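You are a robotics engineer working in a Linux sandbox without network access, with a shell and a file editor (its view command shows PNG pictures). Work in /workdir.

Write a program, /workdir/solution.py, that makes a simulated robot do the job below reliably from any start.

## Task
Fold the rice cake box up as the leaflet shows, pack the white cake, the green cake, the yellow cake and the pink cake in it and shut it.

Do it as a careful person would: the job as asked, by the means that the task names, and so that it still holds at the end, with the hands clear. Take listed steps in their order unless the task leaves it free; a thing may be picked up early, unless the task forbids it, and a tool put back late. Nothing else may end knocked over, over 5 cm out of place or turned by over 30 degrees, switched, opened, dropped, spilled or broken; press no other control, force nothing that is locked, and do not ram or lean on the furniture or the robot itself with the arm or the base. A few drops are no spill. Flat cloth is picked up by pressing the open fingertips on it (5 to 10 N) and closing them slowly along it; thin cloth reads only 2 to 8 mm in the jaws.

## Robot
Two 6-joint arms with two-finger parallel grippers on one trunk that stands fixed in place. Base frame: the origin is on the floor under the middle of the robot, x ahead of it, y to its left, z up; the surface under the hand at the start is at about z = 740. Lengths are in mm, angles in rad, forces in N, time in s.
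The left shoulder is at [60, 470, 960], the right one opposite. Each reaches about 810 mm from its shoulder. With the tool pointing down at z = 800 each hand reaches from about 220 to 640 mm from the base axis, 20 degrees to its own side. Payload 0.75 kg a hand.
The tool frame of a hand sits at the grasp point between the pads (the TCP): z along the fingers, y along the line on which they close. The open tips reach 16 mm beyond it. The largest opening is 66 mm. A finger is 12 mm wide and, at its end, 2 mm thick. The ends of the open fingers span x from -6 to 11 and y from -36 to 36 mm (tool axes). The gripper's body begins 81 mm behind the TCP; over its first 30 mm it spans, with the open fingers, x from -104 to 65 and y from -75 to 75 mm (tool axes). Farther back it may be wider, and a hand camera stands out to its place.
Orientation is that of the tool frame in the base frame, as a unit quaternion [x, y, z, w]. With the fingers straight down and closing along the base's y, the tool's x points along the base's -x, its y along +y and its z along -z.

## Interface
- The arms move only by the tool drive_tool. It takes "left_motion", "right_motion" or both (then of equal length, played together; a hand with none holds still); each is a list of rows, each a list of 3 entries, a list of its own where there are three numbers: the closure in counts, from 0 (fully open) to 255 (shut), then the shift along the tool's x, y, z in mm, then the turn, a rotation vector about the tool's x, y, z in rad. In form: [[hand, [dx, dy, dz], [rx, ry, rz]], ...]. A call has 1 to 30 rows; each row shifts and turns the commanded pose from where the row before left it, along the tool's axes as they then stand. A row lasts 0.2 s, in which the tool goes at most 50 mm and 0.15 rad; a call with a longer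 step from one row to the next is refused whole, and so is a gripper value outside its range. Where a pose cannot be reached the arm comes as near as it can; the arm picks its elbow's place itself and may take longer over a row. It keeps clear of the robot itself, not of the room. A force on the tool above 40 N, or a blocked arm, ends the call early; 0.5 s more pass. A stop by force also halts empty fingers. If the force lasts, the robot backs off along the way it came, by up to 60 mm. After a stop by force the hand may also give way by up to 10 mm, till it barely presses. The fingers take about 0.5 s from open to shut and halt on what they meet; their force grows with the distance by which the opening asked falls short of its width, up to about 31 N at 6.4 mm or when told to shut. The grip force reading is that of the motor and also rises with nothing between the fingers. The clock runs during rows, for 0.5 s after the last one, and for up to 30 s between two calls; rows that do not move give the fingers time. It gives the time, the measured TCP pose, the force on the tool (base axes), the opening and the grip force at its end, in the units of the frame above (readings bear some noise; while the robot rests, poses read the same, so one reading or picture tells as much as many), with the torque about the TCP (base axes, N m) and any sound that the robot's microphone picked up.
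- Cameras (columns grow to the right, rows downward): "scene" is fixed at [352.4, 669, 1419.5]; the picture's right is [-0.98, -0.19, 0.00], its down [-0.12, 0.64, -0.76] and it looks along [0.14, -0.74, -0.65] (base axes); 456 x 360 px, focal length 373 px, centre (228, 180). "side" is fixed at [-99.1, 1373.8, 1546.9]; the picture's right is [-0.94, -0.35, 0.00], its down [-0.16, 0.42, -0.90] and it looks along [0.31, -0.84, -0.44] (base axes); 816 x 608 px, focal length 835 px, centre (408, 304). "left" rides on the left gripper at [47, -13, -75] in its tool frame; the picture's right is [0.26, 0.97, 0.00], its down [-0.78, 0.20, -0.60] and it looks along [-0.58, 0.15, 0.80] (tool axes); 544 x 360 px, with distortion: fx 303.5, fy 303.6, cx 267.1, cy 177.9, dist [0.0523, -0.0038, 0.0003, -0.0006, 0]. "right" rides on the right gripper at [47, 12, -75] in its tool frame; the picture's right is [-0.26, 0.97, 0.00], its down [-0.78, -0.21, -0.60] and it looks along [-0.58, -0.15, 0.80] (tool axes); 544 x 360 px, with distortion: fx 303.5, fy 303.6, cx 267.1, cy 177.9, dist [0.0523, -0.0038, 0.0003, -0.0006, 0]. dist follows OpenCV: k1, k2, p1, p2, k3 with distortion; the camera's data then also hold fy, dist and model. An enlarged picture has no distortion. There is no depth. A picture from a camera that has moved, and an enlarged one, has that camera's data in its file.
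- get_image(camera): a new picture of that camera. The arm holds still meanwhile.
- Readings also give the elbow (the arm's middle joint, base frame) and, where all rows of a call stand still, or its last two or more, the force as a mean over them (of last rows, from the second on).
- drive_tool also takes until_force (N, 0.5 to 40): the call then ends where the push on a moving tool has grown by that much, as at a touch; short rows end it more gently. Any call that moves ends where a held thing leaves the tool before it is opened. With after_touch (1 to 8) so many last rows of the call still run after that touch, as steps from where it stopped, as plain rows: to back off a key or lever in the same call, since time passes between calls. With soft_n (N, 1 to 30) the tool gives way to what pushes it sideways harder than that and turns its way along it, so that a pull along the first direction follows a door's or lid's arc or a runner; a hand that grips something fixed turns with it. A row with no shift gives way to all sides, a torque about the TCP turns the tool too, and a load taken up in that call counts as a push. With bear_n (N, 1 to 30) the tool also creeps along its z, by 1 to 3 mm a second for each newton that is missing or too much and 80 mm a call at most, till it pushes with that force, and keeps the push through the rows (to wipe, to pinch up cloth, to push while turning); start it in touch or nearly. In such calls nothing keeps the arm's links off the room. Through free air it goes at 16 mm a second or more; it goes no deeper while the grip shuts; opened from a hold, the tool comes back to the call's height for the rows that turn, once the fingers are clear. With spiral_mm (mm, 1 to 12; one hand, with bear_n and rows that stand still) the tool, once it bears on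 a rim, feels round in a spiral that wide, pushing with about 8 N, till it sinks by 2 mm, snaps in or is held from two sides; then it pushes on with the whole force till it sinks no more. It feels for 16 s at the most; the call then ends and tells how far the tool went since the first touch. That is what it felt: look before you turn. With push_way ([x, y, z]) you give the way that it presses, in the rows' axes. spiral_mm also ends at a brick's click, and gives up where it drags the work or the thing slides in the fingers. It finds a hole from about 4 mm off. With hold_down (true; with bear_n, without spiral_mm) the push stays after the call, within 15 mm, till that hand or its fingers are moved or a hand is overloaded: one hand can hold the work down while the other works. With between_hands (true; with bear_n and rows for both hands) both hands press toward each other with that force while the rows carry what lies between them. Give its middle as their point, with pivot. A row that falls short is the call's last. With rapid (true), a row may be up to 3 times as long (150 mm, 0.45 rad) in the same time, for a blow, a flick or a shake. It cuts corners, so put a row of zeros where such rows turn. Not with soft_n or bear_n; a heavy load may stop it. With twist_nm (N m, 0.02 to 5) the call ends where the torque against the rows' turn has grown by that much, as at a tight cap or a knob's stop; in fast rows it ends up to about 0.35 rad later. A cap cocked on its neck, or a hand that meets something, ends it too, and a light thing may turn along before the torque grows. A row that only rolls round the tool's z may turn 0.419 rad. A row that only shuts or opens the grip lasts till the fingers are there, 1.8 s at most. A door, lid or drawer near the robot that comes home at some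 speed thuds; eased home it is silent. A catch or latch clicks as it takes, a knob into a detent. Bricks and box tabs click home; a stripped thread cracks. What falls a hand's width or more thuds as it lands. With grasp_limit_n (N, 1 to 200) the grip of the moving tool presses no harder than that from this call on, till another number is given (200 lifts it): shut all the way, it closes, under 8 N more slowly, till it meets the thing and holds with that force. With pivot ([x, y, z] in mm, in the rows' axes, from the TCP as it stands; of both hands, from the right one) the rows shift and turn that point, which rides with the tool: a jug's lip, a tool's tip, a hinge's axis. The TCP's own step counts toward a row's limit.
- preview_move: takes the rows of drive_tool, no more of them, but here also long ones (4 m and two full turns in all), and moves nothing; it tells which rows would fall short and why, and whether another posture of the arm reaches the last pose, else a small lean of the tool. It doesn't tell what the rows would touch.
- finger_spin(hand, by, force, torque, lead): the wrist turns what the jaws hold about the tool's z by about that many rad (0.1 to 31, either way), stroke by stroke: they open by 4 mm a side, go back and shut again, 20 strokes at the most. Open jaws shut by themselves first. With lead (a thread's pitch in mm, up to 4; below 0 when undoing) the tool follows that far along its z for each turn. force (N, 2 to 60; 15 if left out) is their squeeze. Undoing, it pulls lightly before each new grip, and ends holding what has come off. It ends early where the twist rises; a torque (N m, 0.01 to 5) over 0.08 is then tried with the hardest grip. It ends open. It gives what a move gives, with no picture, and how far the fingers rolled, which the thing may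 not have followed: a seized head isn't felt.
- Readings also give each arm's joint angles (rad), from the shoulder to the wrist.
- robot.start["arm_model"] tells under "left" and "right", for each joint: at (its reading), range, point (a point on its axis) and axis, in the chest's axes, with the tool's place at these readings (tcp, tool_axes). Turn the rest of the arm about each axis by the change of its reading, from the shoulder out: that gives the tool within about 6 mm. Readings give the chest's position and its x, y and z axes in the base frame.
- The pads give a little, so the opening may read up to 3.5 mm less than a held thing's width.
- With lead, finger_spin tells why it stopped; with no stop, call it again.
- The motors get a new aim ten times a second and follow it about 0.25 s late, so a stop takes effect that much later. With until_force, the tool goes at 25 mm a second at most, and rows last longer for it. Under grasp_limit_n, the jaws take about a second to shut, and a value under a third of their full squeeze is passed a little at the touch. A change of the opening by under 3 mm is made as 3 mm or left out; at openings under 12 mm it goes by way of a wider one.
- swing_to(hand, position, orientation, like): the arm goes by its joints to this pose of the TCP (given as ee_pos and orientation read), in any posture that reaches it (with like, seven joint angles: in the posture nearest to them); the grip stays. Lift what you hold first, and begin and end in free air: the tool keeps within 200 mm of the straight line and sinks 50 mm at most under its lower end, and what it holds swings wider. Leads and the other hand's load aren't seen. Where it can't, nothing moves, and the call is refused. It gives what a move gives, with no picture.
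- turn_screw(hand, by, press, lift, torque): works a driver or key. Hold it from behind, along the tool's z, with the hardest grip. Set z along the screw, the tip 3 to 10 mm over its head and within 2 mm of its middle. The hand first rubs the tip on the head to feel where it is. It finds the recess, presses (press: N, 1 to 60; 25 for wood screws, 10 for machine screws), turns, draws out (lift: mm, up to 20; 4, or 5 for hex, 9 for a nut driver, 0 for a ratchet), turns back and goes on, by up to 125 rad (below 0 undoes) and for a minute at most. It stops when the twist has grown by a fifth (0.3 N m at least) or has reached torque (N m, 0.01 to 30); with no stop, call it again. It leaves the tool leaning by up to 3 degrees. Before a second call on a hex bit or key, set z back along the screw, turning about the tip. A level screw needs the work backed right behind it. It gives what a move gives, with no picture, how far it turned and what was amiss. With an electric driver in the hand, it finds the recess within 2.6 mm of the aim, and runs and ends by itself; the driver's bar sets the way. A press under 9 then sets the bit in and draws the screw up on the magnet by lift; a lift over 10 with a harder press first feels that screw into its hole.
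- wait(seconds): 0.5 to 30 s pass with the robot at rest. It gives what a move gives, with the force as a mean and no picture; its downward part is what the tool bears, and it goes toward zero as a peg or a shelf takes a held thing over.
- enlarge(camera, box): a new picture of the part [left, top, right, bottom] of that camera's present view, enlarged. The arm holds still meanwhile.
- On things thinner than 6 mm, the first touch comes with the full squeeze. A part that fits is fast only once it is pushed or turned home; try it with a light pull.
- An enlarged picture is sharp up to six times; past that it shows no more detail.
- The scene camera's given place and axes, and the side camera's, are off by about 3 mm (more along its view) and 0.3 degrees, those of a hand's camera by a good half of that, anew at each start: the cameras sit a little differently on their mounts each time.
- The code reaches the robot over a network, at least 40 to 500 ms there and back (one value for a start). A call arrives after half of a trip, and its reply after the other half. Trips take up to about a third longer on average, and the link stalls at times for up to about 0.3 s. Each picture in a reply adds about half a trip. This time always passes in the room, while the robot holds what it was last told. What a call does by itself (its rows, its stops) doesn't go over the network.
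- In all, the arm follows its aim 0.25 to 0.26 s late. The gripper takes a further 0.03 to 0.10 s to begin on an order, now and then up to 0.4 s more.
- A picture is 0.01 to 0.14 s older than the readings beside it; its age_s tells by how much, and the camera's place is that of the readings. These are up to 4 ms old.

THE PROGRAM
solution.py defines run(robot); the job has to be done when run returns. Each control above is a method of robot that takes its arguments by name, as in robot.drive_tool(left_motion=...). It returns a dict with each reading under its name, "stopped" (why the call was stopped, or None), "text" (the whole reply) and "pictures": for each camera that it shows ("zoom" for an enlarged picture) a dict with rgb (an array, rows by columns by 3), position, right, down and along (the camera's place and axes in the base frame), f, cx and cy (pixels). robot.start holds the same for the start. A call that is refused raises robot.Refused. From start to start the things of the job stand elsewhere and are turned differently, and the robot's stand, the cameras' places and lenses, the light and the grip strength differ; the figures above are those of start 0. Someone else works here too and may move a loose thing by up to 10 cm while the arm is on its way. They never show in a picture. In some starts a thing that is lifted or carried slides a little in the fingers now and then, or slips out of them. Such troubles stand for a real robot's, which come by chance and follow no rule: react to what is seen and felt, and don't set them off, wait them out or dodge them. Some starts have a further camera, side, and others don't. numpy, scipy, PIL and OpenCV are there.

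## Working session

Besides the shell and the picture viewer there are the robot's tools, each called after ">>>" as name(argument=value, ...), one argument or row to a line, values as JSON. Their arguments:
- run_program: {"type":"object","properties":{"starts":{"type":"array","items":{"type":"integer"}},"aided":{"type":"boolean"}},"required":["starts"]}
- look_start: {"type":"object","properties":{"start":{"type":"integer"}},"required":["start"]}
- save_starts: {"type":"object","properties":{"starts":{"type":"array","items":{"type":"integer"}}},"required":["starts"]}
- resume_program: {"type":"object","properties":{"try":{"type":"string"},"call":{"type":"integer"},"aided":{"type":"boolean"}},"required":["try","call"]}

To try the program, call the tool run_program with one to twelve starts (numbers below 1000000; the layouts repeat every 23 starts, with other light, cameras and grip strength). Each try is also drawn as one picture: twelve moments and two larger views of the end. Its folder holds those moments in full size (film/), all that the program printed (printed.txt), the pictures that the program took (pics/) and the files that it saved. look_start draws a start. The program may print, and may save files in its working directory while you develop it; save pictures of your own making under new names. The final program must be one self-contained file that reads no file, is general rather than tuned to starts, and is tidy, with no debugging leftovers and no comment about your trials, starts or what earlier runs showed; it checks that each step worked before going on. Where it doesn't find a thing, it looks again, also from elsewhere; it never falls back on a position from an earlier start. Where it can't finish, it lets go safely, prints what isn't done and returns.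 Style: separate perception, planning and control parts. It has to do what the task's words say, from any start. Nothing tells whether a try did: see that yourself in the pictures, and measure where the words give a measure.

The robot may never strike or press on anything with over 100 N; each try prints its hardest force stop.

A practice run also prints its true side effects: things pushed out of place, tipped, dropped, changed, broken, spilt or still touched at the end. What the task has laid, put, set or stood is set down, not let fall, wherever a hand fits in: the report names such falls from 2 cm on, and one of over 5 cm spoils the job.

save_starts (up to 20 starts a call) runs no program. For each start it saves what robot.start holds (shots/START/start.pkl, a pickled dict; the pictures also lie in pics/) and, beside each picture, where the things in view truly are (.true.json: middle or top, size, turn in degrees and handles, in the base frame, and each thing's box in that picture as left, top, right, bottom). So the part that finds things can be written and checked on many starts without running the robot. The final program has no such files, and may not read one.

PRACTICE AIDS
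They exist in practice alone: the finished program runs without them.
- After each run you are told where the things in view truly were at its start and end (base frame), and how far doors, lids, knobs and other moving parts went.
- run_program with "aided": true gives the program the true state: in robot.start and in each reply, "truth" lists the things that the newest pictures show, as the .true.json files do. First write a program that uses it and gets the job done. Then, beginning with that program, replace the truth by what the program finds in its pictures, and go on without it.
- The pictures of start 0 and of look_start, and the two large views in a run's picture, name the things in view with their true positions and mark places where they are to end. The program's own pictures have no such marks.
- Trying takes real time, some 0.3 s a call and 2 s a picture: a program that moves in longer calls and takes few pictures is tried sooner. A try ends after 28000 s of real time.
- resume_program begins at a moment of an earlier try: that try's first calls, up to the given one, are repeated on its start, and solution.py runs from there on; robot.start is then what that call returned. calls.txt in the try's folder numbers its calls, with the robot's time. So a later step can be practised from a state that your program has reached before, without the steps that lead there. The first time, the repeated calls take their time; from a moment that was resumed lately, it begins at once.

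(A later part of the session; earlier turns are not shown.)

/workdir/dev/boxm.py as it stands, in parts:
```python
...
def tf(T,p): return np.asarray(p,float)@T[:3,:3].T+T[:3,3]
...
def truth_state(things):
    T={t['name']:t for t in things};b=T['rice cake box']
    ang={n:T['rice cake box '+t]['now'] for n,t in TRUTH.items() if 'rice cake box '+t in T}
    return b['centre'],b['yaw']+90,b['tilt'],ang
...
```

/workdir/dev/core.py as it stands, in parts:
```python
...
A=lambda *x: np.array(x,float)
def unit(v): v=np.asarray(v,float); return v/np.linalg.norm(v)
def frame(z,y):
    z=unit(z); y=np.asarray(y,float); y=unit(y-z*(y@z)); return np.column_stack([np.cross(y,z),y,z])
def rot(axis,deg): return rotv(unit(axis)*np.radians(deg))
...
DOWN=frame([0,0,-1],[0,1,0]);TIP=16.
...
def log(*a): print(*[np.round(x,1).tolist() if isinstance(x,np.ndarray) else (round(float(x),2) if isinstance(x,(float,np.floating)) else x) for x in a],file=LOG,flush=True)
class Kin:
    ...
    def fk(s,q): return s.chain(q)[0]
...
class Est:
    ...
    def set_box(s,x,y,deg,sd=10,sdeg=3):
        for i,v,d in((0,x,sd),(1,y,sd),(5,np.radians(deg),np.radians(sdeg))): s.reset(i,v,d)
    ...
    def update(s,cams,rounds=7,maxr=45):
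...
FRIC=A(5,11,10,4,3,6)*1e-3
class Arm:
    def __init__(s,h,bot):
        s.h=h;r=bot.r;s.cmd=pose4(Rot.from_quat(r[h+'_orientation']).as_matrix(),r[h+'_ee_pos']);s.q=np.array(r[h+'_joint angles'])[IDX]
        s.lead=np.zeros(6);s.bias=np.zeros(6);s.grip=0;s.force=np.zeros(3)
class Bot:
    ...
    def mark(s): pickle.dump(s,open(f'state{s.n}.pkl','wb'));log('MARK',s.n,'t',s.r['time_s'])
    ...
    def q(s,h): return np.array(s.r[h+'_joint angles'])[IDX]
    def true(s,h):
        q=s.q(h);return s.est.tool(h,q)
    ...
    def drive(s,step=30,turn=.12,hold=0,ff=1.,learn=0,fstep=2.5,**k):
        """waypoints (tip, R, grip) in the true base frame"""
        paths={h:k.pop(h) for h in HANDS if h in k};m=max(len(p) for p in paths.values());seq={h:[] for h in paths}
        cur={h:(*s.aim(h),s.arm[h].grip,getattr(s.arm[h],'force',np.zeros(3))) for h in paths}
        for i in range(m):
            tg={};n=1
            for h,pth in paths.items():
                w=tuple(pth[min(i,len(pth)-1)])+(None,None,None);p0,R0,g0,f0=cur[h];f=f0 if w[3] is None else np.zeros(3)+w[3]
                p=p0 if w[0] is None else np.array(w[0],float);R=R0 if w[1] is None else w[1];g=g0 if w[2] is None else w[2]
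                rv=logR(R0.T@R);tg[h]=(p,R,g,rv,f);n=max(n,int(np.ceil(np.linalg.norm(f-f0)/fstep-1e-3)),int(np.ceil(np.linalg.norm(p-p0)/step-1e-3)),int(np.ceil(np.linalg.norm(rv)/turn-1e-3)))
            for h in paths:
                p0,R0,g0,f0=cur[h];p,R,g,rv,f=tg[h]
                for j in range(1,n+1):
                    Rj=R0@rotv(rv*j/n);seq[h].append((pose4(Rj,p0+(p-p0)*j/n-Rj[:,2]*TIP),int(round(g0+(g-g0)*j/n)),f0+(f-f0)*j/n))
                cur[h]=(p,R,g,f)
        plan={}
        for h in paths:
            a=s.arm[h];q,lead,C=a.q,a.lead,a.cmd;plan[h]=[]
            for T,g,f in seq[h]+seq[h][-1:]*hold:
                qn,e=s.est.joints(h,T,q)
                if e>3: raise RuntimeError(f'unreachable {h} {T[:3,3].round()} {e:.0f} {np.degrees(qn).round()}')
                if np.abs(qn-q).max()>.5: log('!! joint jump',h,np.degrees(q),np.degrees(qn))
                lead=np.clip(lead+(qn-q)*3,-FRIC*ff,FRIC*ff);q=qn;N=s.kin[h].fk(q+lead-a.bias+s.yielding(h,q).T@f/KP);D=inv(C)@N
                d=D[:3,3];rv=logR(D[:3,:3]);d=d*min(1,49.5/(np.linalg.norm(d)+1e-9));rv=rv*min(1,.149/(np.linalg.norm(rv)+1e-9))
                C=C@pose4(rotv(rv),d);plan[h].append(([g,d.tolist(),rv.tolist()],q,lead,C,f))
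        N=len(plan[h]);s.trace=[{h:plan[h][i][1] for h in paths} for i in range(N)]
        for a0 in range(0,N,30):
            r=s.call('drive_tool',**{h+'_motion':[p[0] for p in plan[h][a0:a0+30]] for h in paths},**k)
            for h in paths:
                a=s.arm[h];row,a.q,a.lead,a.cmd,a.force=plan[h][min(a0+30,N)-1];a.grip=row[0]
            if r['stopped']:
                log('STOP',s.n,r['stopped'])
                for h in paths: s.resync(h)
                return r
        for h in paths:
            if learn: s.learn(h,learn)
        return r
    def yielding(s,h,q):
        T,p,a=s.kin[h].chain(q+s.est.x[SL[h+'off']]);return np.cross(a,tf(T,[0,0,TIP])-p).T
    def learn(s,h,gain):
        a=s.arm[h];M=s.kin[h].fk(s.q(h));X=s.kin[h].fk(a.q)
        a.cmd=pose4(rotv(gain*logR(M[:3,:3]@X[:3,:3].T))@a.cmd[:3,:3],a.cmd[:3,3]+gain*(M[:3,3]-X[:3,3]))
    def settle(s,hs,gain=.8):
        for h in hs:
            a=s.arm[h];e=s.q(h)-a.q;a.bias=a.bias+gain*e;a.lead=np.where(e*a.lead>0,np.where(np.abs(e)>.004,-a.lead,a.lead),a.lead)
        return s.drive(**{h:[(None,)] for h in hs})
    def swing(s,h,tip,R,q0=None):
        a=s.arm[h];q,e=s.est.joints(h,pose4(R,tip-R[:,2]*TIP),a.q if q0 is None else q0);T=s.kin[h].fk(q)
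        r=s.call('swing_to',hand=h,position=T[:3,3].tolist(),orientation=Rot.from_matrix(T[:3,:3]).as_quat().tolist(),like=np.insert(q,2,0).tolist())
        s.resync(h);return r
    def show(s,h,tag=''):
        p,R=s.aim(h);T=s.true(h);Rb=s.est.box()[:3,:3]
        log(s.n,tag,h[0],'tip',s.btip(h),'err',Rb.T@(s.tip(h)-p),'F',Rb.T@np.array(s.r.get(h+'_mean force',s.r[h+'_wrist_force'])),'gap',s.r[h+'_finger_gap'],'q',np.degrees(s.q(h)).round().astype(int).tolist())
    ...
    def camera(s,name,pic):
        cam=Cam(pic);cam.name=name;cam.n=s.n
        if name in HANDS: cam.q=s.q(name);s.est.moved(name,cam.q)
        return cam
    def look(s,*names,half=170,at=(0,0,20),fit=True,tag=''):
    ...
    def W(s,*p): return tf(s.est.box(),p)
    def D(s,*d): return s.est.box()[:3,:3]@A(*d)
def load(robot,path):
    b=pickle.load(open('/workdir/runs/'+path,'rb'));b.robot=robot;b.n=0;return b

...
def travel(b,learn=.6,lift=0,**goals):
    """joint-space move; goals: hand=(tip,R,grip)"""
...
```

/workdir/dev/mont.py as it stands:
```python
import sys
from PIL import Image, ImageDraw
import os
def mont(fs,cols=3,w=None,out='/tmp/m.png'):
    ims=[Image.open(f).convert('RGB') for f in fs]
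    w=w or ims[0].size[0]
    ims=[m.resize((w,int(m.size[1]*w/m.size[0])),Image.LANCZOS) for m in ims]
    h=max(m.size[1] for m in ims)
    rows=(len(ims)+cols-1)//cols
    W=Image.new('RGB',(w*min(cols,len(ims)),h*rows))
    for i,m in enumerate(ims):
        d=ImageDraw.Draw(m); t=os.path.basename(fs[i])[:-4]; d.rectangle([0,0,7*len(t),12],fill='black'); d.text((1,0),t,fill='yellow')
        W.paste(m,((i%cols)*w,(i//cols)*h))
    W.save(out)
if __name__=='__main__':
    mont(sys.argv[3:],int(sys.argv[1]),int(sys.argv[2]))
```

View /workdir/start0/pics/000_side.png

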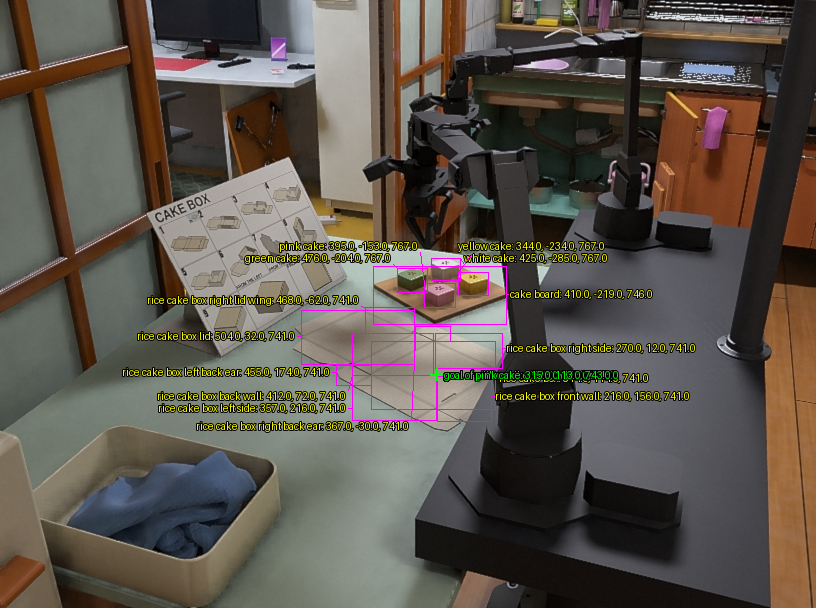

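```bash
cd /workdir; cat solution.py; cat dev/last.sh dev/dry.py; ls runs pics; cat runs/015*/log.txt | tail -30; cat shots/14/pics/000_side.true.json | head -c 5000
```

```text
import sys; sys.path.insert(0,'/workdir/dev')
from core import *
def run(robot):
    b=load(robot,'014_start14/state9.pkl');e=b.est
    e.set_box(292.3,68,31.2,1,.3)
    RR=frame(b.D(0,.7,-.7),b.D(0,1,0))
    H=(20,-86.5,1.5);O=(0,-1,0)
    b.drive(right=[(b.W(20,-160,30),RR,255),(b.W(20,-150,8),),(b.W(20,-128,8),)],step=15);b.show('right')
    a0=20
    for a in (70,90,110,130):
        b.drive(right=[(p,) for p in arc(b,H,O,[(t,40) for t in np.linspace(a0,a,6)])],step=8,hold=2);b.show('right',a);b.look('scene',at=(0,-80,20),half=130,fit=False)
        a0=a-50
        b.drive(right=[(p,) for p in arc(b,H,O,[(t,40) for t in np.linspace(a,a0,4)])],step=12);b.show('right');b.look('scene',at=(0,-80,20),half=130,fit=False)
        b.mark()
    b.call('wait',seconds=20);b.look('scene',at=(0,-80,20),half=130,fit=False)
    b.mark()
#!/bin/bash
# last.sh [cols] [width]: log and montage of the newest run
cd /workdir; d=$(ls -d runs/* | tail -1); echo $d $(tail -1 $d/calls.txt); cat $d/log.txt; rm -f /tmp/m.png
ls $d/v*.png >/dev/null 2>&1 && python3 dev/mont.py ${1:-3} ${2:-456} $d/v*.png
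true
"""dry run of solution.py on a perfect follower: python3 dev/dry.py STATE.pkl"""
import sys,os,runpy;sys.path.insert(0,'/workdir/dev');os.makedirs('/tmp/dry',exist_ok=True);os.chdir('/tmp/dry');open('log.txt','w')
import core;from core import *
def call(s,name,**k):
    s.n+=1
    return dict(stopped=None,text='',pictures={})
worst={}
old=Bot.drive
def drive(s,**k):
    q0={h:s.arm[h].q.copy() for h in HANDS};hs=[h for h in HANDS if h in k];k['learn']=0
    s.trace=[];r=old(s,**k)
    for h in HANDS: s.r[h+'_joint angles']=np.insert(s.arm[h].q,2,0)
    for h in hs:
        G=[gaps(s,h,qq[h],s.arm[h].grip,qq.get('left' if h=='right' else 'right')) for qq in s.trace]
        m={a:min(g[a] for g in G) for a in G[0]};Q=np.degrees([qq[h] for qq in s.trace])
        if m['stand']<10 or m['table']<2 or m['arm']<12 or np.abs(Q[:,4]).min()<12: print('WARN',s.n,h,{a:round(v) for a,v in m.items()},'q5min',np.abs(Q[:,4]).min().round(),Q[-1].round())
    s.rows=getattr(s,'rows',0)+len(s.trace);return r
Bot.call=call;Bot.drive=drive;Bot.look=lambda s,*a,**k:None;Bot.mark=lambda s:None;Bot.learn=lambda *a:None
runpy.run_path('/workdir/solution.py')['run'](None)
print(''.join(l for l in open('log.txt') if l.startswith('!!')),'dry ok')
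pics:

runs:
003_start2
004_start2
005_start0
006_start10
007_start14
008_start14
009_start14
010_start14
011_start14
012_start14
013_start14
014_start14
015_start14
1  r tip [20.6, -130.4, 7.9] err [0.6, -2.4, -0.1] F [-10.3, -3.0, 3.9] gap 0.0 q [37, 52, 79, 59, 58, -24]
2 70 r tip [20.5, -112.3, 31.3] err [0.5, -12.1, -7.8] F [-3.1, -4.4, -4.8] gap 0.0 q [39, 49, 79, 58, 58, -19]
3  TRUE [292.0, 68.0, 741.0] 31.0 0 sideR=58
4  r tip [21.3, -127.0, 16.7] err [1.3, -3.0, 1.5] F [-0.1, -1.7, 3.0] gap 0.0 q [38, 50, 79, 59, 58, -23]
5  TRUE [292.0, 68.0, 741.0] 31.0 0 sideR=33
MARK 5 t 56.6
6 90 r tip [22.4, -98.4, 36.1] err [2.4, -11.9, -5.4] F [-6.8, -5.9, -0.2] gap 0.0 q [41, 49, 78, 58, 57, -17]
7  TRUE [292.0, 68.0, 741.0] 31.0 0 sideR=77
8  r tip [18.7, -119.6, 25.5] err [-1.3, -2.5, -1.7] F [0.1, -0.6, 2.8] gap 0.0 q [38, 50, 79, 59, 58, -22]
9  TRUE [292.0, 68.0, 741.0] 31.0 0 sideR=47
MARK 9 t 61.8
10 110 r tip [26.9, -86.9, 38.0] err [7.0, -14.1, -1.1] F [-9.6, -6.3, 3.0] gap 0.0 q [42, 49, 76, 58, 56, -16]
11  TRUE [292.0, 68.0, 741.0] 31.0 0 sideR=96
12  r tip [18.1, -109.1, 32.0] err [-1.9, -2.6, -4.1] F [7.2, 0.3, -2.2] gap 0.0 q [40, 49, 79, 58, 58, -20]
13  TRUE [292.0, 68.0, 741.0] 31.0 0 sideR=61
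MARK 13 t 66.8
14 130 r tip [27.7, -74.5, 33.7] err [7.7, -13.7, 1.6] F [-8.2, -6.1, 4.2] gap 0.0 q [43, 50, 76, 59, 55, -16]
15  TRUE [292.0, 68.0, 741.0] 31.0 0 sideR=116
16  r tip [19.0, -97.1, 36.4] err [-1.0, -3.7, -4.5] F [9.4, 1.6, -5.2] gap 0.0 q [41, 49, 78, 58, 58, -18]
17  TRUE [292.0, 68.0, 741.0] 31.0 0 sideR=80
MARK 17 t 72.0
19  TRUE [292.0, 68.0, 741.0] 31.0 0 sideR=80
MARK 19 t 92.8
{"time_s": 0.0, "things": [{"name": "rice cake box", "centre": [295.0, 65.0, 741.0], "size": [173.0, 163.0, 3.0], "yaw": -58.0, "tilt": 0, "foot_top_z": [740.0, 743.0], "box": [257, 341, 411, 392]}, {"name": "white cake", "centre": [402.0, -223.0, 767.0], "size": [50.0, 48.0, 30.0], "yaw": -157.0, "tilt": 0, "foot_top_z": [752.0, 782.0], "box": [413, 397, 471, 442]}, {"name": "rice cake box inside", "top": [297.0, 66.0, 743.0], "size": [146.0, 126.0], "yaw": -58.0}, {"name": "green cake", "centre": [315.0, -263.0, 767.0], "size": [50.0, 48.0, 30.0], "yaw": -149.0, "tilt": 0, "foot_top_z": [752.0, 782.0], "box": [336, 415, 399, 466]}, {"name": "yellow cake", "centre": [442.0, -310.0, 767.0], "size": [50.0, 48.0, 30.0], "yaw": -161.0, "tilt": 0, "foot_top_z": [752.0, 782.0], "box": [466, 425, 533, 478]}, {"name": "pink cake", "centre": [355.0, -351.0, 767.0], "size": [50.0, 48.0, 30.0], "yaw": -153.0, "tilt": 0, "foot_top_z": [752.0, 782.0], "box": [385, 447, 457, 508]}, {"name": "rice cake box right side", "centre": [354.0, -30.0, 741.0], "moves": "turns", "axis": [-0.85, -0.53, 0.0], "pivot": [341.0, -9.0, 741.0], "now": 0.0, "shut_open": [90.0, 0.0], "box": [321, 366, 432, 403]}, {"name": "rice cake box right front ear", "centre": [262.0, -86.0, 741.0], "handles": [[241.0, -94.0, 741.0]], "moves": "turns", "axis": [-0.53, 0.85, 0.0], "pivot": [288.0, -71.0, 741.0], "now": -0.0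, "shut_open": [90.0, 0.0], "box": [284, 392, 341, 412]}, {"name": "rice cake box front wall", "centre": [205.0, 9.0, 741.0], "moves": "turns", "axis": [-0.53, 0.85, 0.0], "pivot": [226.0, 22.0, 741.0], "now": -0.0, "shut_open": [90.0, 0.0], "box": [245, 361, 320, 402]}, {"name": "rice cake box wall top", "centre": [181.0, -6.0, 741.0], "moves": "turns", "axis": [-0.53, 0.85, 0.0], "pivot": [184.0, -4.0, 741.0], "now": -0.0, "shut_open": [90.0, 0.0], "box": [245, 378, 286, 403]}, {"name": "cake board", "centre": [379.0, -287.0, 746.0], "size": [220.0, 220.0, 12.0], "yaw": -155.0, "tilt": 0, "foot_top_z": [740.0, 752.0], "box": [289, 414, 587, 555]}, {"name": "rice cake box inner wall", "centre": [158.0, -20.0, 741.0], "handles": [[144.0, -29.0, 741.0]], "moves": "turns", "axis": [-0.53, 0.85, 0.0], "pivot": [178.0, -7.0, 741.0], "now": -0.0, "shut_open": [90.0, 0.0], "box": [239, 381, 282, 412]}, {"name": "rice cake box right back ear", "centre": [444.0, 26.0, 741.0], "handles": [[459.0, 41.0, 741.0]], "moves": "turns", "axis": [0.53, -0.85, 0.0], "pivot": [421.0, 11.0, 741.0], "now": 0.0, "shut_open": [90.0, 0.0], "box": [412, 359, 454, 375]}, {"name": "rice cake box back wall", "centre": [386.0, 121.0, 741.0], "moves": "turns", "axis": [0.53, -0.85, 0.0], "pivot": [365.0, 108.0, 741.0], "now": -0.0, "shut_open": [90.0, 0.0], "box": [344, 336, 435, 367]}, {"name": "rice cake box left side", "centre": [237.0, 160.0, 741.0], "moves": "turns", "axis": [0.85, 0.53, 0.0], "pivot": [250.0, 139.0, 741.0], "now": 0.0, "shut_open": [90.0, 0.0], "box": [250, 335, 340, 361]}, {"name": "rice cake box left back ear", "centre": [327.0, 215.0, 741.0], "handles": [[350.0, 218.0, 741.0]], "moves": "turns", "axis": [0.53, -0.85, 0.0], "pivot": [303.0, 201.0, 741.0], "now": 0.0, "shut_open":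 [90.0, 0.0], "box": [326, 331, 367, 341]}]}
```

```bash
cd /workdir; ls runs/00[3-6]*/ runs/00[3-6]*/pics | head -80; python3 - <<'E'
import json
for s in (0,14):
    d=json.load(open(f'/workdir/shots/{s}/pics/000_side.true.json'))
    for t in d['things']:
        if 'moves' in t: print(s,t['name'],t.get('shut_open'),t.get('handles'))
        else: print(s,t)
    print([k for k in d if k!='things'])
    break
E
```

```text
runs/003_start2/:
calls.txt
film
film.png
pics
printed.txt
solution.py

runs/003_start2/pics:
000_left.json
000_left.png
000_right.json
000_right.png
000_scene.json
000_scene.png
000_side.json
000_side.png
001_zoom.json
001_zoom.png
002_zoom.json
002_zoom.png
003_zoom.json
003_zoom.png
004_zoom.json
004_zoom.png
005_zoom.json
005_zoom.png
006_zoom.json
006_zoom.png

runs/004_start2/:
calls.txt
film
film.png
pics
printed.txt
solution.py

runs/004_start2/pics:
000_left.json
000_left.png
000_right.json
000_right.png
000_scene.json
000_scene.png
000_side.json
000_side.png
001_zoom.json
001_zoom.png
002_zoom.json
002_zoom.png
003_zoom.json
003_zoom.png
004_zoom.json
004_zoom.png
005_zoom.json
005_zoom.png
006_zoom.json
006_zoom.png
007_zoom.json
007_zoom.png
008_zoom.json
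008_zoom.png
009_zoom.json
009_zoom.png
010_zoom.json
010_zoom.png
011_zoom.json
011_zoom.png

runs/005_start0/:
calls.txt
film
film.png
pics
printed.txt
solution.py

runs/005_start0/pics:
000_left.json
0 {'name': 'rice cake box', 'centre': [314.0, 114.0, 741.0], 'size': [173.0, 163.0, 3.0], 'yaw': -113.0, 'tilt': 0, 'foot_top_z': [740.0, 743.0], 'box': [371, 341, 495, 409]}
0 {'name': 'white cake', 'centre': [425.0, -285.0, 767.0], 'size': [50.0, 48.0, 30.0], 'yaw': 56.0, 'tilt': 0, 'foot_top_z': [752.0, 782.0], 'box': [431, 258, 460, 280]}
0 {'name': 'rice cake box inside', 'top': [315.0, 113.0, 743.0], 'size': [146.0, 126.0], 'yaw': -113.0}
0 {'name': 'green cake', 'centre': [476.0, -204.0, 767.0], 'size': [50.0, 48.0, 30.0], 'yaw': 64.0, 'tilt': 0, 'foot_top_z': [752.0, 782.0], 'box': [397, 268, 427, 292]}
0 {'name': 'yellow cake', 'centre': [344.0, -234.0, 767.0], 'size': [50.0, 48.0, 30.0], 'yaw': 52.0, 'tilt': 0, 'foot_top_z': [752.0, 782.0], 'box': [458, 272, 488, 295]}
0 {'name': 'pink cake', 'centre': [395.0, -153.0, 767.0], 'size': [50.0, 48.0, 30.0], 'yaw': 60.0, 'tilt': 0, 'foot_top_z': [752.0, 782.0], 'box': [424, 283, 455, 307]}
0 rice cake box back wall [90.0, 0.0] None
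0 rice cake box right side [90.0, 0.0] None
0 rice cake box right back ear [90.0, 0.0] [[388.0, -34.0, 741.0]]
0 {'name': 'cake board', 'centre': [410.0, -219.0, 746.0], 'size': [220.0, 220.0, 12.0], 'yaw': 58.0, 'tilt': 0, 'foot_top_z': [740.0, 752.0], 'box': [373, 266, 506, 324]}
0 rice cake box left side [90.0, 0.0] None
0 rice cake box front wall [90.0, 0.0] None
0 rice cake box left back ear [90.0, 0.0] [[470.0, 157.0, 741.0]]
0 rice cake box lid [90.0, 0.0] None
0 rice cake box right front ear [90.0, 0.0] [[152.0, 67.0, 741.0]]
0 rice cake box right lid wing [90.0, 0.0] [[472.0, -79.0, 741.0]]
['time_s']
```

```bash
cd /workdir; python3 dev/mont.py 4 300 runs/003_start2/pics/00[1-6]_zoom.png runs/004_start2/pics/0*_zoom.png; cat runs/003_start2/solution.py
```

```text
import numpy as np
from PIL import Image
def run(robot):
    r = robot.enlarge(camera="scene", box=[0,20,210,230])
    print(r['text'])
    print({k:(v.shape if k=='rgb' else v) for k,v in r['pictures']['zoom'].items()})
    for b in ([0,60,100,160],[70,40,170,140],[40,130,140,230],[100,90,200,190],[135,165,390,345]):
        r = robot.enlarge(camera="scene", box=b)
```

View /tmp/m.png

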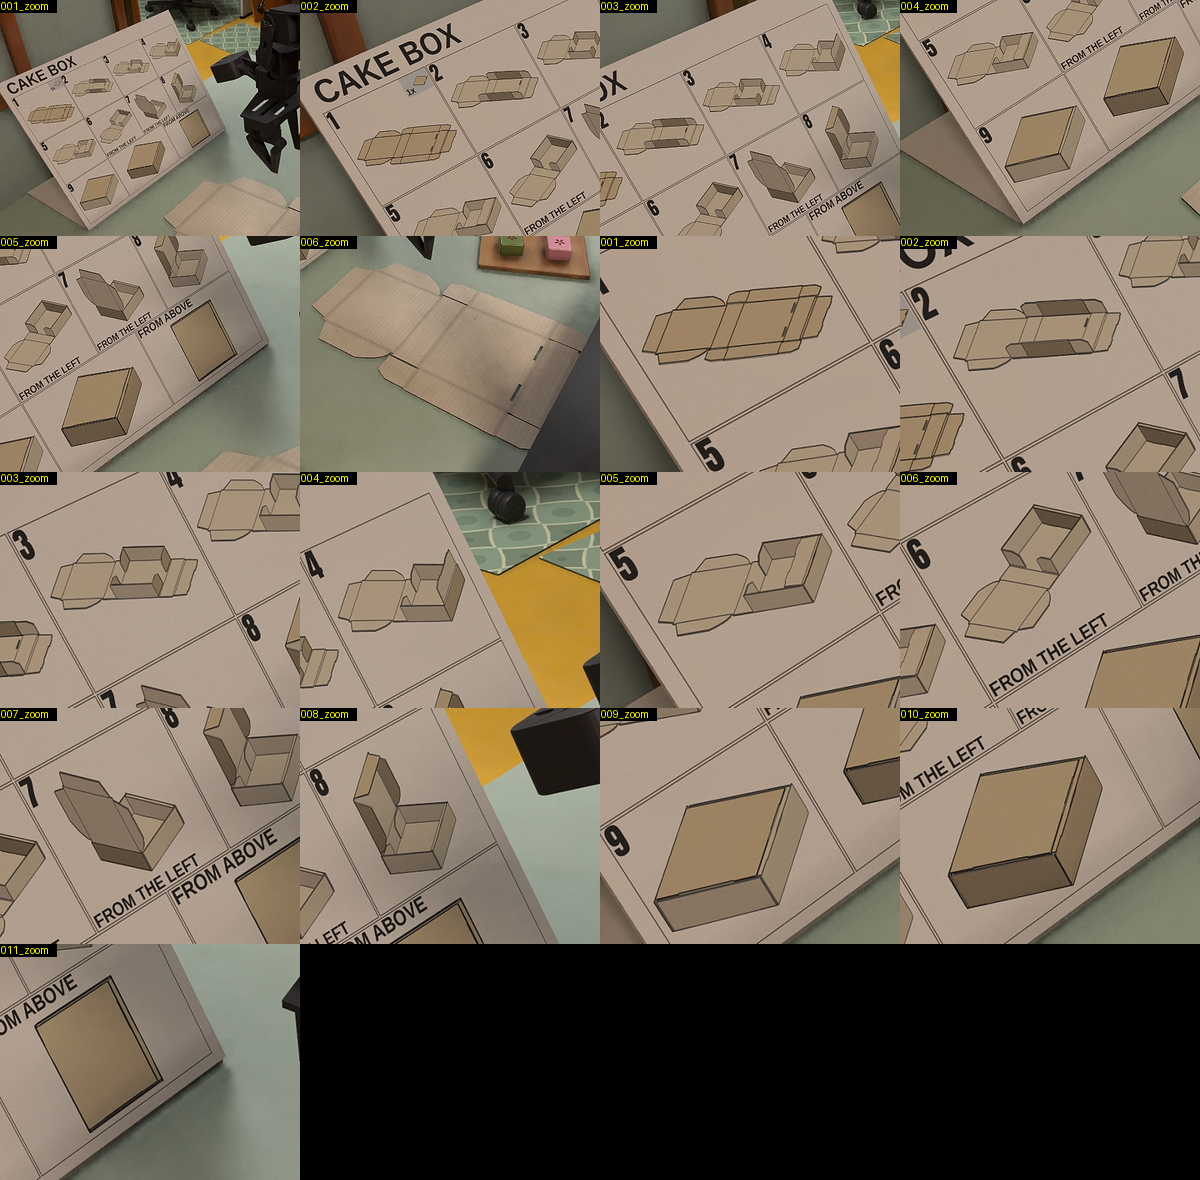

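```bash
cd /workdir; cat runs/009_start14/solution.py; cat runs/009_start14/log.txt | cut -c1-200| head -30; python3 - <<'E'
import json,glob
for s in range(23):
    T={}
    for f in glob.glob(f'/workdir/shots/{s}/pics/*.true.json'):
        for t in json.load(open(f))['things']: T[t['name']]=t
    b=T.get('rice cake box');c=T.get('cake board')
    print(s,b and (b['centre'][:2],(b['yaw']+90+180)%360-180),c and (c['centre'][:2],c['yaw']%90),[ (k,T[k].get('centre'),T[k].get('size')) for k in T if 'cake' not in k])
E
```

```text
import sys; sys.path.insert(0,'/workdir/dev')
from core import *
def run(robot):
    b=Bot(robot);e=b.est
    c,yaw,_,_=truth_state(robot.start['truth']);e.set_box(c[0],c[1],yaw,3,1)
    P=robot.start['pictures']
    log(e.update([b.camera(n,P[n]) for n in('scene','side') if n in P]),e.x[:6])
    b.swing('right',A(330,-330,930),DOWN);b.swing('left',A(330,230,930),DOWN)
    sh={'left':A(60,470,960),'right':A(60,-470,960)}
    def views(h,L):
        for p,tilt,side,yaw in L:
            p=A(*p);rad=unit((p-sh[h])*A(1,1,0));tan=np.cross([0,0,1],rad)
            R=rot(tan,-tilt)@rot(rad,side)@rot([0,0,1],yaw)@DOWN
            b.drive(step=45,turn=.14,**{h:[(p,R)]});b.show(h);b.look(h)
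    views('left',[((300,100,900),0,0,0),((350,100,860),-10,15,-60),((380,60,850),0,-15,-130),((330,150,830),-15,0,-100),((330,60,810),-10,-10,30)])
    b.drive(left=[(A(330,300,900),DOWN)],step=45)
    views('right',[((300,0,900),10,0,20),((350,0,860),30,15,80),((380,-20,850),15,-15,130),((330,0,830),35,-10,50),((300,20,810),10,10,-10)])
    for h in HANDS: log(h,np.degrees(e.x[SL[h+'off']]),np.degrees(np.sqrt(np.diag(e.P)[SL[h+'off']])),e.x[SL[h+'mount']][:3],e.x[SL[h+'base']][:3])
    b.mark()
{'n': 486, 'inl': 468, 'of': 614, 'chi': 2.6523357645751577} [296.3, 63.6, 0.0, 0.0, -0.0, 0.6]
3  l tip [21.8, 33.4, 150.5] err [-0.4, 4.3, -9.5] F [0.1, 6.9, -0.9] gap 66.0 q [57, 21, 91, 0, 70, 57]
4  ('left',) {'n': 120, 'inl': 119, 'of': 129, 'chi': 2.4} box [296.9, 64.2, 31.6] TRUE [295.0, 65.0, 741.0] 32.0 0 
5  l tip [63.5, 7.8, 109.6] err [-0.5, 5.1, -10.4] F [0.7, 8.5, -0.3] gap 66.0 q [57, 37, 73, -10, 84, -2]
6  ('left',) {'n': 88, 'inl': 88, 'of': 91, 'chi': 0.7} box [296.8, 64.2, 31.6] TRUE [295.0, 65.0, 741.0] 32.0 0 
7  l tip [68.5, -42.1, 97.2] err [-0.2, 5.1, -12.8] F [-3.1, 9.7, -0.1] gap 66.0 q [44, 41, 69, 19, 76, -91]
8  ('left',) {'n': 78, 'inl': 77, 'of': 79, 'chi': 1.3} box [296.7, 64.3, 31.6] TRUE [295.0, 65.0, 741.0] 32.0 0 
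9  l tip [72.8, 61.9, 78.3] err [-0.4, 6.4, -11.7] F [1.6, -7.5, -2.1] gap 66.0 q [48, 33, 87, 4, 78, -52]
10  ('left',) {'n': 63, 'inl': 57, 'of': 72, 'chi': 0.8} box [296.7, 64.5, 31.6] TRUE [295.0, 65.0, 741.0] 32.0 0 
11  l tip [24.2, -16.6, 58.3] err [-1.7, 4.7, -11.7] F [-0.6, 5.1, 1.6] gap 66.0 q [51, 45, 69, 14, 80, 78]
12  ('left',) {'n': 47, 'inl': 47, 'of': 47, 'chi': 0.6} box [296.6, 64.7, 31.6] TRUE [295.0, 65.0, 741.0] 32.0 0 
14  r tip [-36.9, -58.2, 146.7] err [-5.9, -1.4, -13.3] F [-7.2, -5.3, -1.0] gap 66.0 q [63, 30, 77, 0, 65, 43]
15  ('right',) {'n': 115, 'inl': 111, 'of': 116, 'chi': 2.2} box [296.2, 64.0, 31.6] TRUE [295.0, 65.0, 741.0] 32.0 0 
16  r tip [7.3, -86.7, 105.0] err [-4.9, -4.1, -15.0] F [0.5, 0.2, 3.3] gap 66.0 q [50, 29, 94, 36, 34, -52]
17  ('right',) {'n': 128, 'inl': 127, 'of': 139, 'chi': 1.1} box [296.2, 64.0, 31.6] TRUE [295.0, 65.0, 741.0] 32.0 0 
18  r tip [21.2, -115.6, 96.4] err [-6.2, -0.2, -13.6] F [-8.5, -5.2, 1.4] gap 66.0 q [61, 36, 78, -17, 55, -53]
19  ('right',) {'n': 157, 'inl': 157, 'of': 167, 'chi': 1.1} box [296.4, 64.1, 31.6] TRUE [295.0, 65.0, 741.0] 32.0 0 
20  r tip [-11.2, -75.4, 74.6] err [-6.2, -3.2, -15.4] F [6.2, 4.0, -3.1] gap 66.0 q [65, 28, 103, -37, 19, 57]
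21  ('right',) {'n': 132, 'inl': 131, 'of': 151, 'chi': 0.8} box [296.3, 64.1, 31.6] TRUE [295.0, 65.0, 741.0] 32.0 0 
22  r tip [-25.4, -42.7, 56.2] err [-5.4, -3.3, -13.8] F [-8.5, -4.2, 1.9] gap 66.0 q [59, 41, 76, 16, 55, 67]
23  ('right',) {'n': 69, 'inl': 68, 'of': 72, 'chi': 0.8} box [296.3, 64.0, 31.6] TRUE [295.0, 65.0, 741.0] 32.0 0 
left [1.9, 0.3, 0.0, -3.9, -1.7, 2.4] [0.3, 0.4, 0.6, 0.3, 0.4, 0.4] [0.0, 0.4, 0.7] [-0.2, -1.2, -0.4]
right [0.4, 0.5, 0.2, -2.9, 0.4, -4.3] [0.3, 0.4, 0.5, 0.2, 0.2, 0.4] [0.4, 0.9, 0.4] [0.3, 1.0, 0.6]
MARK 23 t 33.2
0 ([314.0, 114.0], -23.0) ([410.0, -219.0], 58.0) []
1 ([379.0, 185.0], 9.0) ([436.0, -183.0], 8.0) []
2 ([321.0, 238.0], 1.0) ([381.0, -101.0], 24.0) []
3 ([291.0, 102.0], -18.0) ([412.0, -296.0], 64.0) []
4 ([440.0, 220.0], 57.0) ([410.0, -128.0], 89.0) []
5 ([356.0, 286.0], 23.0) ([433.0, -149.0], 25.0) []
6 ([338.0, 238.0], -4.0) ([405.0, -114.0], 49.0) []
7 ([327.0, 148.0], 20.0) None []
8 ([327.0, 133.0], -22.0) ([351.0, -219.0], 75.0) []
9 ([269.0, 150.0], -18.0) ([432.0, -177.0], 84.0) []
10 ([405.0, 295.0], 25.0) ([462.0, -97.0], 55.0) []
11 ([291.0, 197.0], 21.0) ([432.0, -115.0], 34.0) []
12 ([446.0, 267.0], 74.0) ([412.0, -69.0], 5.0) []
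13 ([324.0, 169.0], 25.0) ([489.0, -163.0], 1.0) []
14 ([295.0, 65.0], 32.0) ([379.0, -287.0], 25.0) []
15 ([270.0, 175.0], 20.0) ([401.0, -152.0], 73.0) []
16 ([370.0, 297.0], 13.0) ([512.0, -36.0], 81.0) []
17 ([334.0, 254.0], 30.0) ([396.0, -135.0], 78.0) []
18 ([308.0, 280.0], -14.0) ([369.0, -73.0], 80.0) []
19 ([331.0, 168.0], 4.0) None []
20 ([322.0, 166.0], 27.0) ([467.0, -121.0], 49.0) []
21 ([287.0, 130.0], 25.0) ([400.0, -161.0], 34.0) []
22 ([340.0, 199.0], 16.0) None []
```

```bash
cd /workdir; python3 - <<'E'
import re
s=open('dev/core.py').read()
s=s.replace("s.grip=0;s.force=np.zeros(3)","s.grip=0;s.force=np.zeros(6)")
s=s.replace("getattr(s.arm[h],'force',np.zeros(3)))","np.r_[s.arm[h].force,0,0,0][:6])")
s=s.replace("f=f0 if w[3] is None else np.zeros(3)+w[3]","f=f0 if w[3] is None else np.r_[np.zeros(3)+w[3],0,0,0] if np.size(w[3])<6 else np.array(w[3],float)")
s=s.replace("np.linalg.norm(f-f0)/fstep","np.linalg.norm((f-f0)[:3])/fstep")
s=s.replace("return np.cross(a,tf(T,[0,0,TIP])-p).T","return np.r_[np.cross(a,tf(T,[0,0,TIP])-p).T,a.T]")
old=s[s.index("    def learn(s,h,gain):"):s.index("    def settle(")]
s=s.replace(old,"""    def learn(s,h,gain):
        a=s.arm[h];a.bias=a.bias+gain*(s.q(h)-a.q)
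""")
s=s.replace("""            if r['stopped']:
                log('STOP'""","""                with open('servo.txt','a') as fh: print(int(h=='right'),int(bool(r['stopped'])),int(a0+30>=N),*np.r_[a.q,a.lead,a.bias,a.force,s.q(h),sag(s.kin[h],a.q)].round(5),file=fh)
            if r['stopped']:
                log('STOP'""")
s=s.replace("fk(q+lead-a.bias+","fk(q+lead-a.bias-sag(s.kin[h],q)+")
s=s.replace("class Arm:","def sag(K,q): return np.zeros(6)\nclass Arm:")
open('dev/core.py','w').write(s)
E
cat > dev/steps.py <<'E'
from core import *
UP=A(0,0,1)
def closure(gap): return int(round(np.clip(255*(1-gap/66),0,255)))
def wrench(f,at=np.zeros(3)): return np.r_[f,np.cross(at,f)]
def calibrate(b,h,L):
    sh=b.kin[h].pt[1]
    for p,tilt,side,yaw in L:
        p=A(*p);rad=unit((p-sh)*A(1,1,0));tan=np.cross([0,0,1],rad)
        R=rot(tan,-tilt)@rot(rad,side)@rot([0,0,1],yaw)@DOWN
        b.drive(step=45,turn=.14,learn=.7,**{h:[(p,R)]});b.look(h)
class Crease:
    """world frame of a crease: hinge point, outward direction, the hand's choice of y"""
    def __init__(s,b,hinge,out,r,flip=1):
        s.H=b.W(*hinge,1.5);s.o=b.D(*out,0);s.r=r;s.flip=flip
    def e(s,t): t=np.radians(t);return np.cos(t)*s.o+np.sin(t)*UP
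    def R(s,lean): return frame(-s.e(90+lean),s.flip*s.e(lean))
def pry(b,h,c,d=12,N=16,S=8,top=40,turn=.07):
    a=c.H-d*c.o+1.5*UP;l0=-1.5;mid=a+33*c.e(l0)
    travel(b,lift=20,**{h:(mid+30*UP,c.R(l0),0)})
    b.drive(learn=.8,**{h:[(mid+8*UP,)]});b.drive(learn=.8,**{h:[(mid+6*UP,)]});b.show(h,'over')
    gap=lambda l:c.r*np.sqrt(1-((1.5+d*np.sin(np.radians(l))+1.5)/c.r)**2)+d*np.cos(np.radians(l))
    pose=lambda l,g:(a+gap(l)/2*c.e(l),c.R(l),g,wrench(-N*UP,-gap(l)/2*c.e(l)))
    b.drive(step=4,fstep=4,**{h:[(mid,),(mid,None,None,wrench(-N*UP,-33*c.o))]});b.show(h,'pressed')
    b.arm[h].grip=255;b.drive(hold=5,grasp_limit_n=S,**{h:[pose(l0,255)]});b.show(h,'shut')
    b.drive(turn=turn,**{h:[pose(l,255) for l in np.linspace(l0,top,11)[1:]]});b.show(h,'pried')
E
cat > solution.py <<'E'
import sys; sys.path.insert(0,'/workdir/dev')
from steps import *
def run(robot):
    b=Bot(robot);e=b.est
    c,yaw,_,_=truth_state(robot.start['truth']);e.set_box(c[0],c[1],yaw,3,1)
    P=robot.start['pictures']
    log(e.update([b.camera(n,P[n]) for n in('scene','side') if n in P]),e.x[:6])
    b.swing('right',A(330,-230,930),DOWN);b.swing('left',A(380,230,930),DOWN)
    calibrate(b,'left',[((380,200,900),0,0,0),((400,200,860),-15,25,-60),((420,160,850),10,-25,-130),((400,220,830),-15,0,-100),((380,160,810),-10,-10,30)])
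    b.drive(left=[(A(330,400,900),DOWN)],step=45)
    calibrate(b,'right',[((330,60,900),20,0,20),((380,60,860),35,15,80),((380,40,850),25,-15,130),((360,90,830),45,-10,50),((340,80,810),30,10,-10)])
    b.drive(right=[(A(330,-230,930),DOWN)],step=45)
    b.mark()
    c=Crease(b,(0,86.5),(0,1),49.3)
    pry(b,'left',c);b.look('side',at=(0,90,30),half=150,fit=False)
    b.mark()
E
python3 - <<'E'
import sys;sys.path.insert(0,'/workdir/dev')
import ast;ast.parse(open('/workdir/dev/steps.py').read());ast.parse(open('/workdir/dev/core.py').read())
E
```

```text
(no output)
```

>>> run_program(
  starts=[1],
  aided=true,
)

```text
start 1: the program ran to its end; ended at 54 s after 31 calls; force stops 0; side effects: cake box is still touched; picture: runs/016_start1/film.png
truly, at the start (base frame, mm): rice cake box middle [379.0, 185.0, 741.0], turned -81.0 degrees; white cake middle [490.0, -224.0, 767.0], turned 96.0 degrees; rice cake box inside top [380.0, 185.0, 743.0], turned -81.0 degrees; green cake middle [477.0, -129.0, 767.0], turned 104.0 degrees; yellow cake middle [395.0, -237.0, 767.0], turned 92.0 degrees; pink cake middle [381.0, -142.0, 767.0], turned 100.0 degrees; cake board middle [436.0, -183.0, 746.0], turned 98.0 degrees; rice cake box right front ear middle [290.0, 59.0, 741.0], turned to -0.0 degrees (shut 90.0, open 0.0); rice cake box wall top middle [246.0, 164.0, 741.0], turned to -0.0 degrees (shut 90.0, open 0.0); rice cake box front wall middle [274.0, 169.0, 741.0], turned to -0.0 degrees (shut 90.0, open 0.0); rice cake box inner wall middle [219.0, 160.0, 741.0], turned to -0.0 degrees (shut 90.0, open 0.0); rice cake box right side middle [396.0, 75.0, 741.0], turned to 0.0 degrees (shut 90.0, open 0.0); rice cake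 box left front ear middle [255.0, 278.0, 741.0], turned to -0.0 degrees (shut 90.0, open 0.0); rice cake box left side middle [362.0, 295.0, 741.0], turned to 0.0 degrees (shut 90.0, open 0.0); rice cake box right back ear middle [500.0, 92.0, 741.0], turned to 0.0 degrees (shut 90.0, open 0.0); rice cake box back wall middle [484.0, 202.0, 741.0], turned to -0.0 degrees (shut 90.0, open 0.0)
truly, at the end (base frame, mm): rice cake box middle [371.0, 194.0, 741.0], turned -81.0 degrees; white cake middle [490.0, -224.0, 767.0], turned 96.0 degrees; rice cake box inside top [372.0, 195.0, 743.0], turned -81.0 degrees; green cake middle [477.0, -129.0, 767.0], turned 104.0 degrees; yellow cake middle [395.0, -237.0, 767.0], turned 92.0 degrees; pink cake middle [381.0, -142.0, 767.0], turned 100.0 degrees; rice cake box left side middle [354.0, 304.0, 742.0], turned to 0.1 degrees (shut 90.0, open 0.0); rice cake box left front ear middle [247.0, 288.0, 742.0], turned to 0.0 degrees (shut 90.0, open 0.0); rice cake box left back ear middle [458.0, 320.0, 742.0], turned to 0.1 degrees (shut 90.0, open 0.0); rice cake box front wall middle [266.0, 178.0, 742.0], turned to 0.0 degrees (shut 90.0, open 0.0); rice cake box back wall middle [476.0, 211.0, 741.0], turned to 0.0 degrees (shut 90.0, open 0.0); rice cake box wall top middle [238.0, 174.0, 742.0], turned to -0.0 degrees (shut 90.0, open 0.0); rice cake box inner wall middle [211.0, 170.0, 742.0], turned to -0.0 degrees (shut 90.0, open 0.0); rice cake box right side middle [388.0, 84.0, 742.0], turned to 0.0 degrees (shut 90.0, open 0.0); rice cake box right front ear middle [281.0, 68.0, 742.0], turned to -0.0 degrees (shut 90.0, open 0.0); rice cake box right back ear middle [492.0, 101.0, 742.0], turned to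 0.0 degrees (shut 90.0, open 0.0)
truly, parts that move: rice cake box right front ear turns from 90 (shut) to 0 (open) degrees: -0 at the start, -0 to -0 on the way, -0 at the end; rice cake box wall top turns from 90 (shut) to 0 (open) degrees: -0 at the start, -0 to -0 on the way, -0 at the end; rice cake box front wall turns from 90 (shut) to 0 (open) degrees: -0 at the start, -0 to -0 on the way, 0 at the end; rice cake box inner wall turns from 90 (shut) to 0 (open) degrees: -0 at the start, -0 to -0 on the way, -0 at the end; rice cake box right side turns from 90 (shut) to 0 (open) degrees: 0 at the start, 0 to 0 on the way, 0 at the end; rice cake box left front ear turns from 90 (shut) to 0 (open) degrees: -0 at the start, -0 to -0 on the way, 0 at the end; rice cake box left side turns from 90 (shut) to 0 (open) degrees: 0 at the start, 0 to 0.6 on the way, 0.1 at the end; rice cake box right back ear turns from 90 (shut) to 0 (open) degrees: 0 at the start, 0 to 0 on the way, 0 at the end
```

```bash
cd /workdir; dev/last.sh | grep -v "('left',)\|('right',)"; d=$(ls -d runs/* | tail -1); python3 dev/mont.py 1 700 $d/v*side.png
```

```text
runs/016_start1 31 53.9 s enlarge
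{'n': 485, 'inl': 469, 'of': 586, 'chi': 1.8503301219346462} [378.7, 184.5, 0.0, 0.0, -0.0, 0.2]
MARK 24 t 40.5
27 over l tip [0.0, 106.7, 8.4] err [0.1, -0.8, 0.3] F [1.3, -0.9, 2.8] gap 65.9 q [28, 24, 121, 6, 36, 38]
28 pressed l tip [0.1, 107.8, 2.4] err [0.1, 0.3, 0.3] F [1.1, -2.3, 18.2] gap 65.9 q [28, 25, 121, 6, 35, 38]
29 shut l tip [0.2, 105.3, 2.5] err [0.2, 0.2, 0.3] F [-3.2, 0.8, 17.6] gap 60.9 q [28, 25, 120, 5, 36, 39]
30 pried l tip [-11.2, 90.7, 4.1] err [-11.2, -5.8, -17.3] F [-3.7, 4.0, 1.9] gap 0.0 q [43, 45, 92, -15, 79, 67]
31  TRUE [371.0, 194.0, 741.0] 9.0 0 
MARK 31 t 53.6
```

View /tmp/m.png

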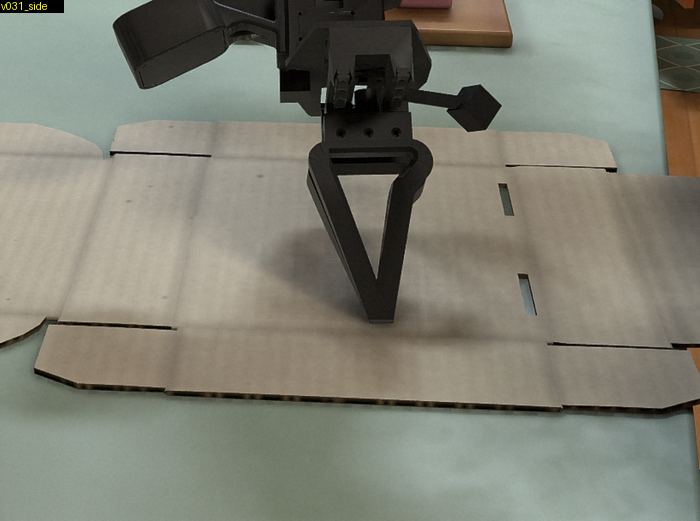

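```bash
cd /workdir; cat >> dev/steps.py <<'E'
def fingers(b,h,tag=''):
    T=inv(b.est.box())@b.true(h);g=b.r[h+'_finger_gap']
    log(b.n,tag,'+',tf(T,[0,g/2,TIP]),'-',tf(T,[0,-g/2,TIP]),'gap',g,'grip',b.r[h+'_grip_force'],'F',b.est.box()[:3,:3].T@np.array(b.r.get(h+'_mean force',b.r[h+'_wrist_force'])))
E
cat > solution.py <<'E'
import sys; sys.path.insert(0,'/workdir/dev')
from steps import *
def run(robot):
    b=load(robot,'016_start1/state24.pkl');e=b.est;h='left'
    c=Crease(b,(0,86.5),(0,1),49.3);d=12;N=18;S=12
    a=c.H-d*c.o+1.5*UP;l0=-3.;mid=a+33*c.e(l0)
    travel(b,lift=20,**{h:(mid+30*UP,c.R(l0),0)})
    b.drive(learn=.8,**{h:[(mid+8*UP,)]});b.drive(learn=.8,**{h:[(mid+6*UP,)]})
    gap=lambda l:c.r*np.sqrt(1-((1.5+d*np.sin(np.radians(l))+1.5)/c.r)**2)+d*np.cos(np.radians(l))
    pose=lambda l,g,k=1:(a+gap(l)/2*c.e(l),c.R(l),g,wrench(-N*UP,-k*gap(l)/2*c.e(l)))
    b.drive(step=4,fstep=4,**{h:[(mid,),(mid,None,None,wrench(-N*UP,-20*c.o))]});fingers(b,h,'pressed')
    b.arm[h].grip=255;b.drive(hold=5,grasp_limit_n=S,**{h:[pose(l0,255,.6)]});fingers(b,h,'shut')
    b.look('side',at=(0,125,5),half=45,fit=False);b.mark()
    for l in(0,3,7,12,20):
        b.drive(turn=.07,**{h:[pose(l,255)]});fingers(b,h,l);b.look('side',at=(0,125,5),half=45,fit=False)
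        if b.r[h+'_finger_gap']<30: break
E
```

```text
(no output)
```

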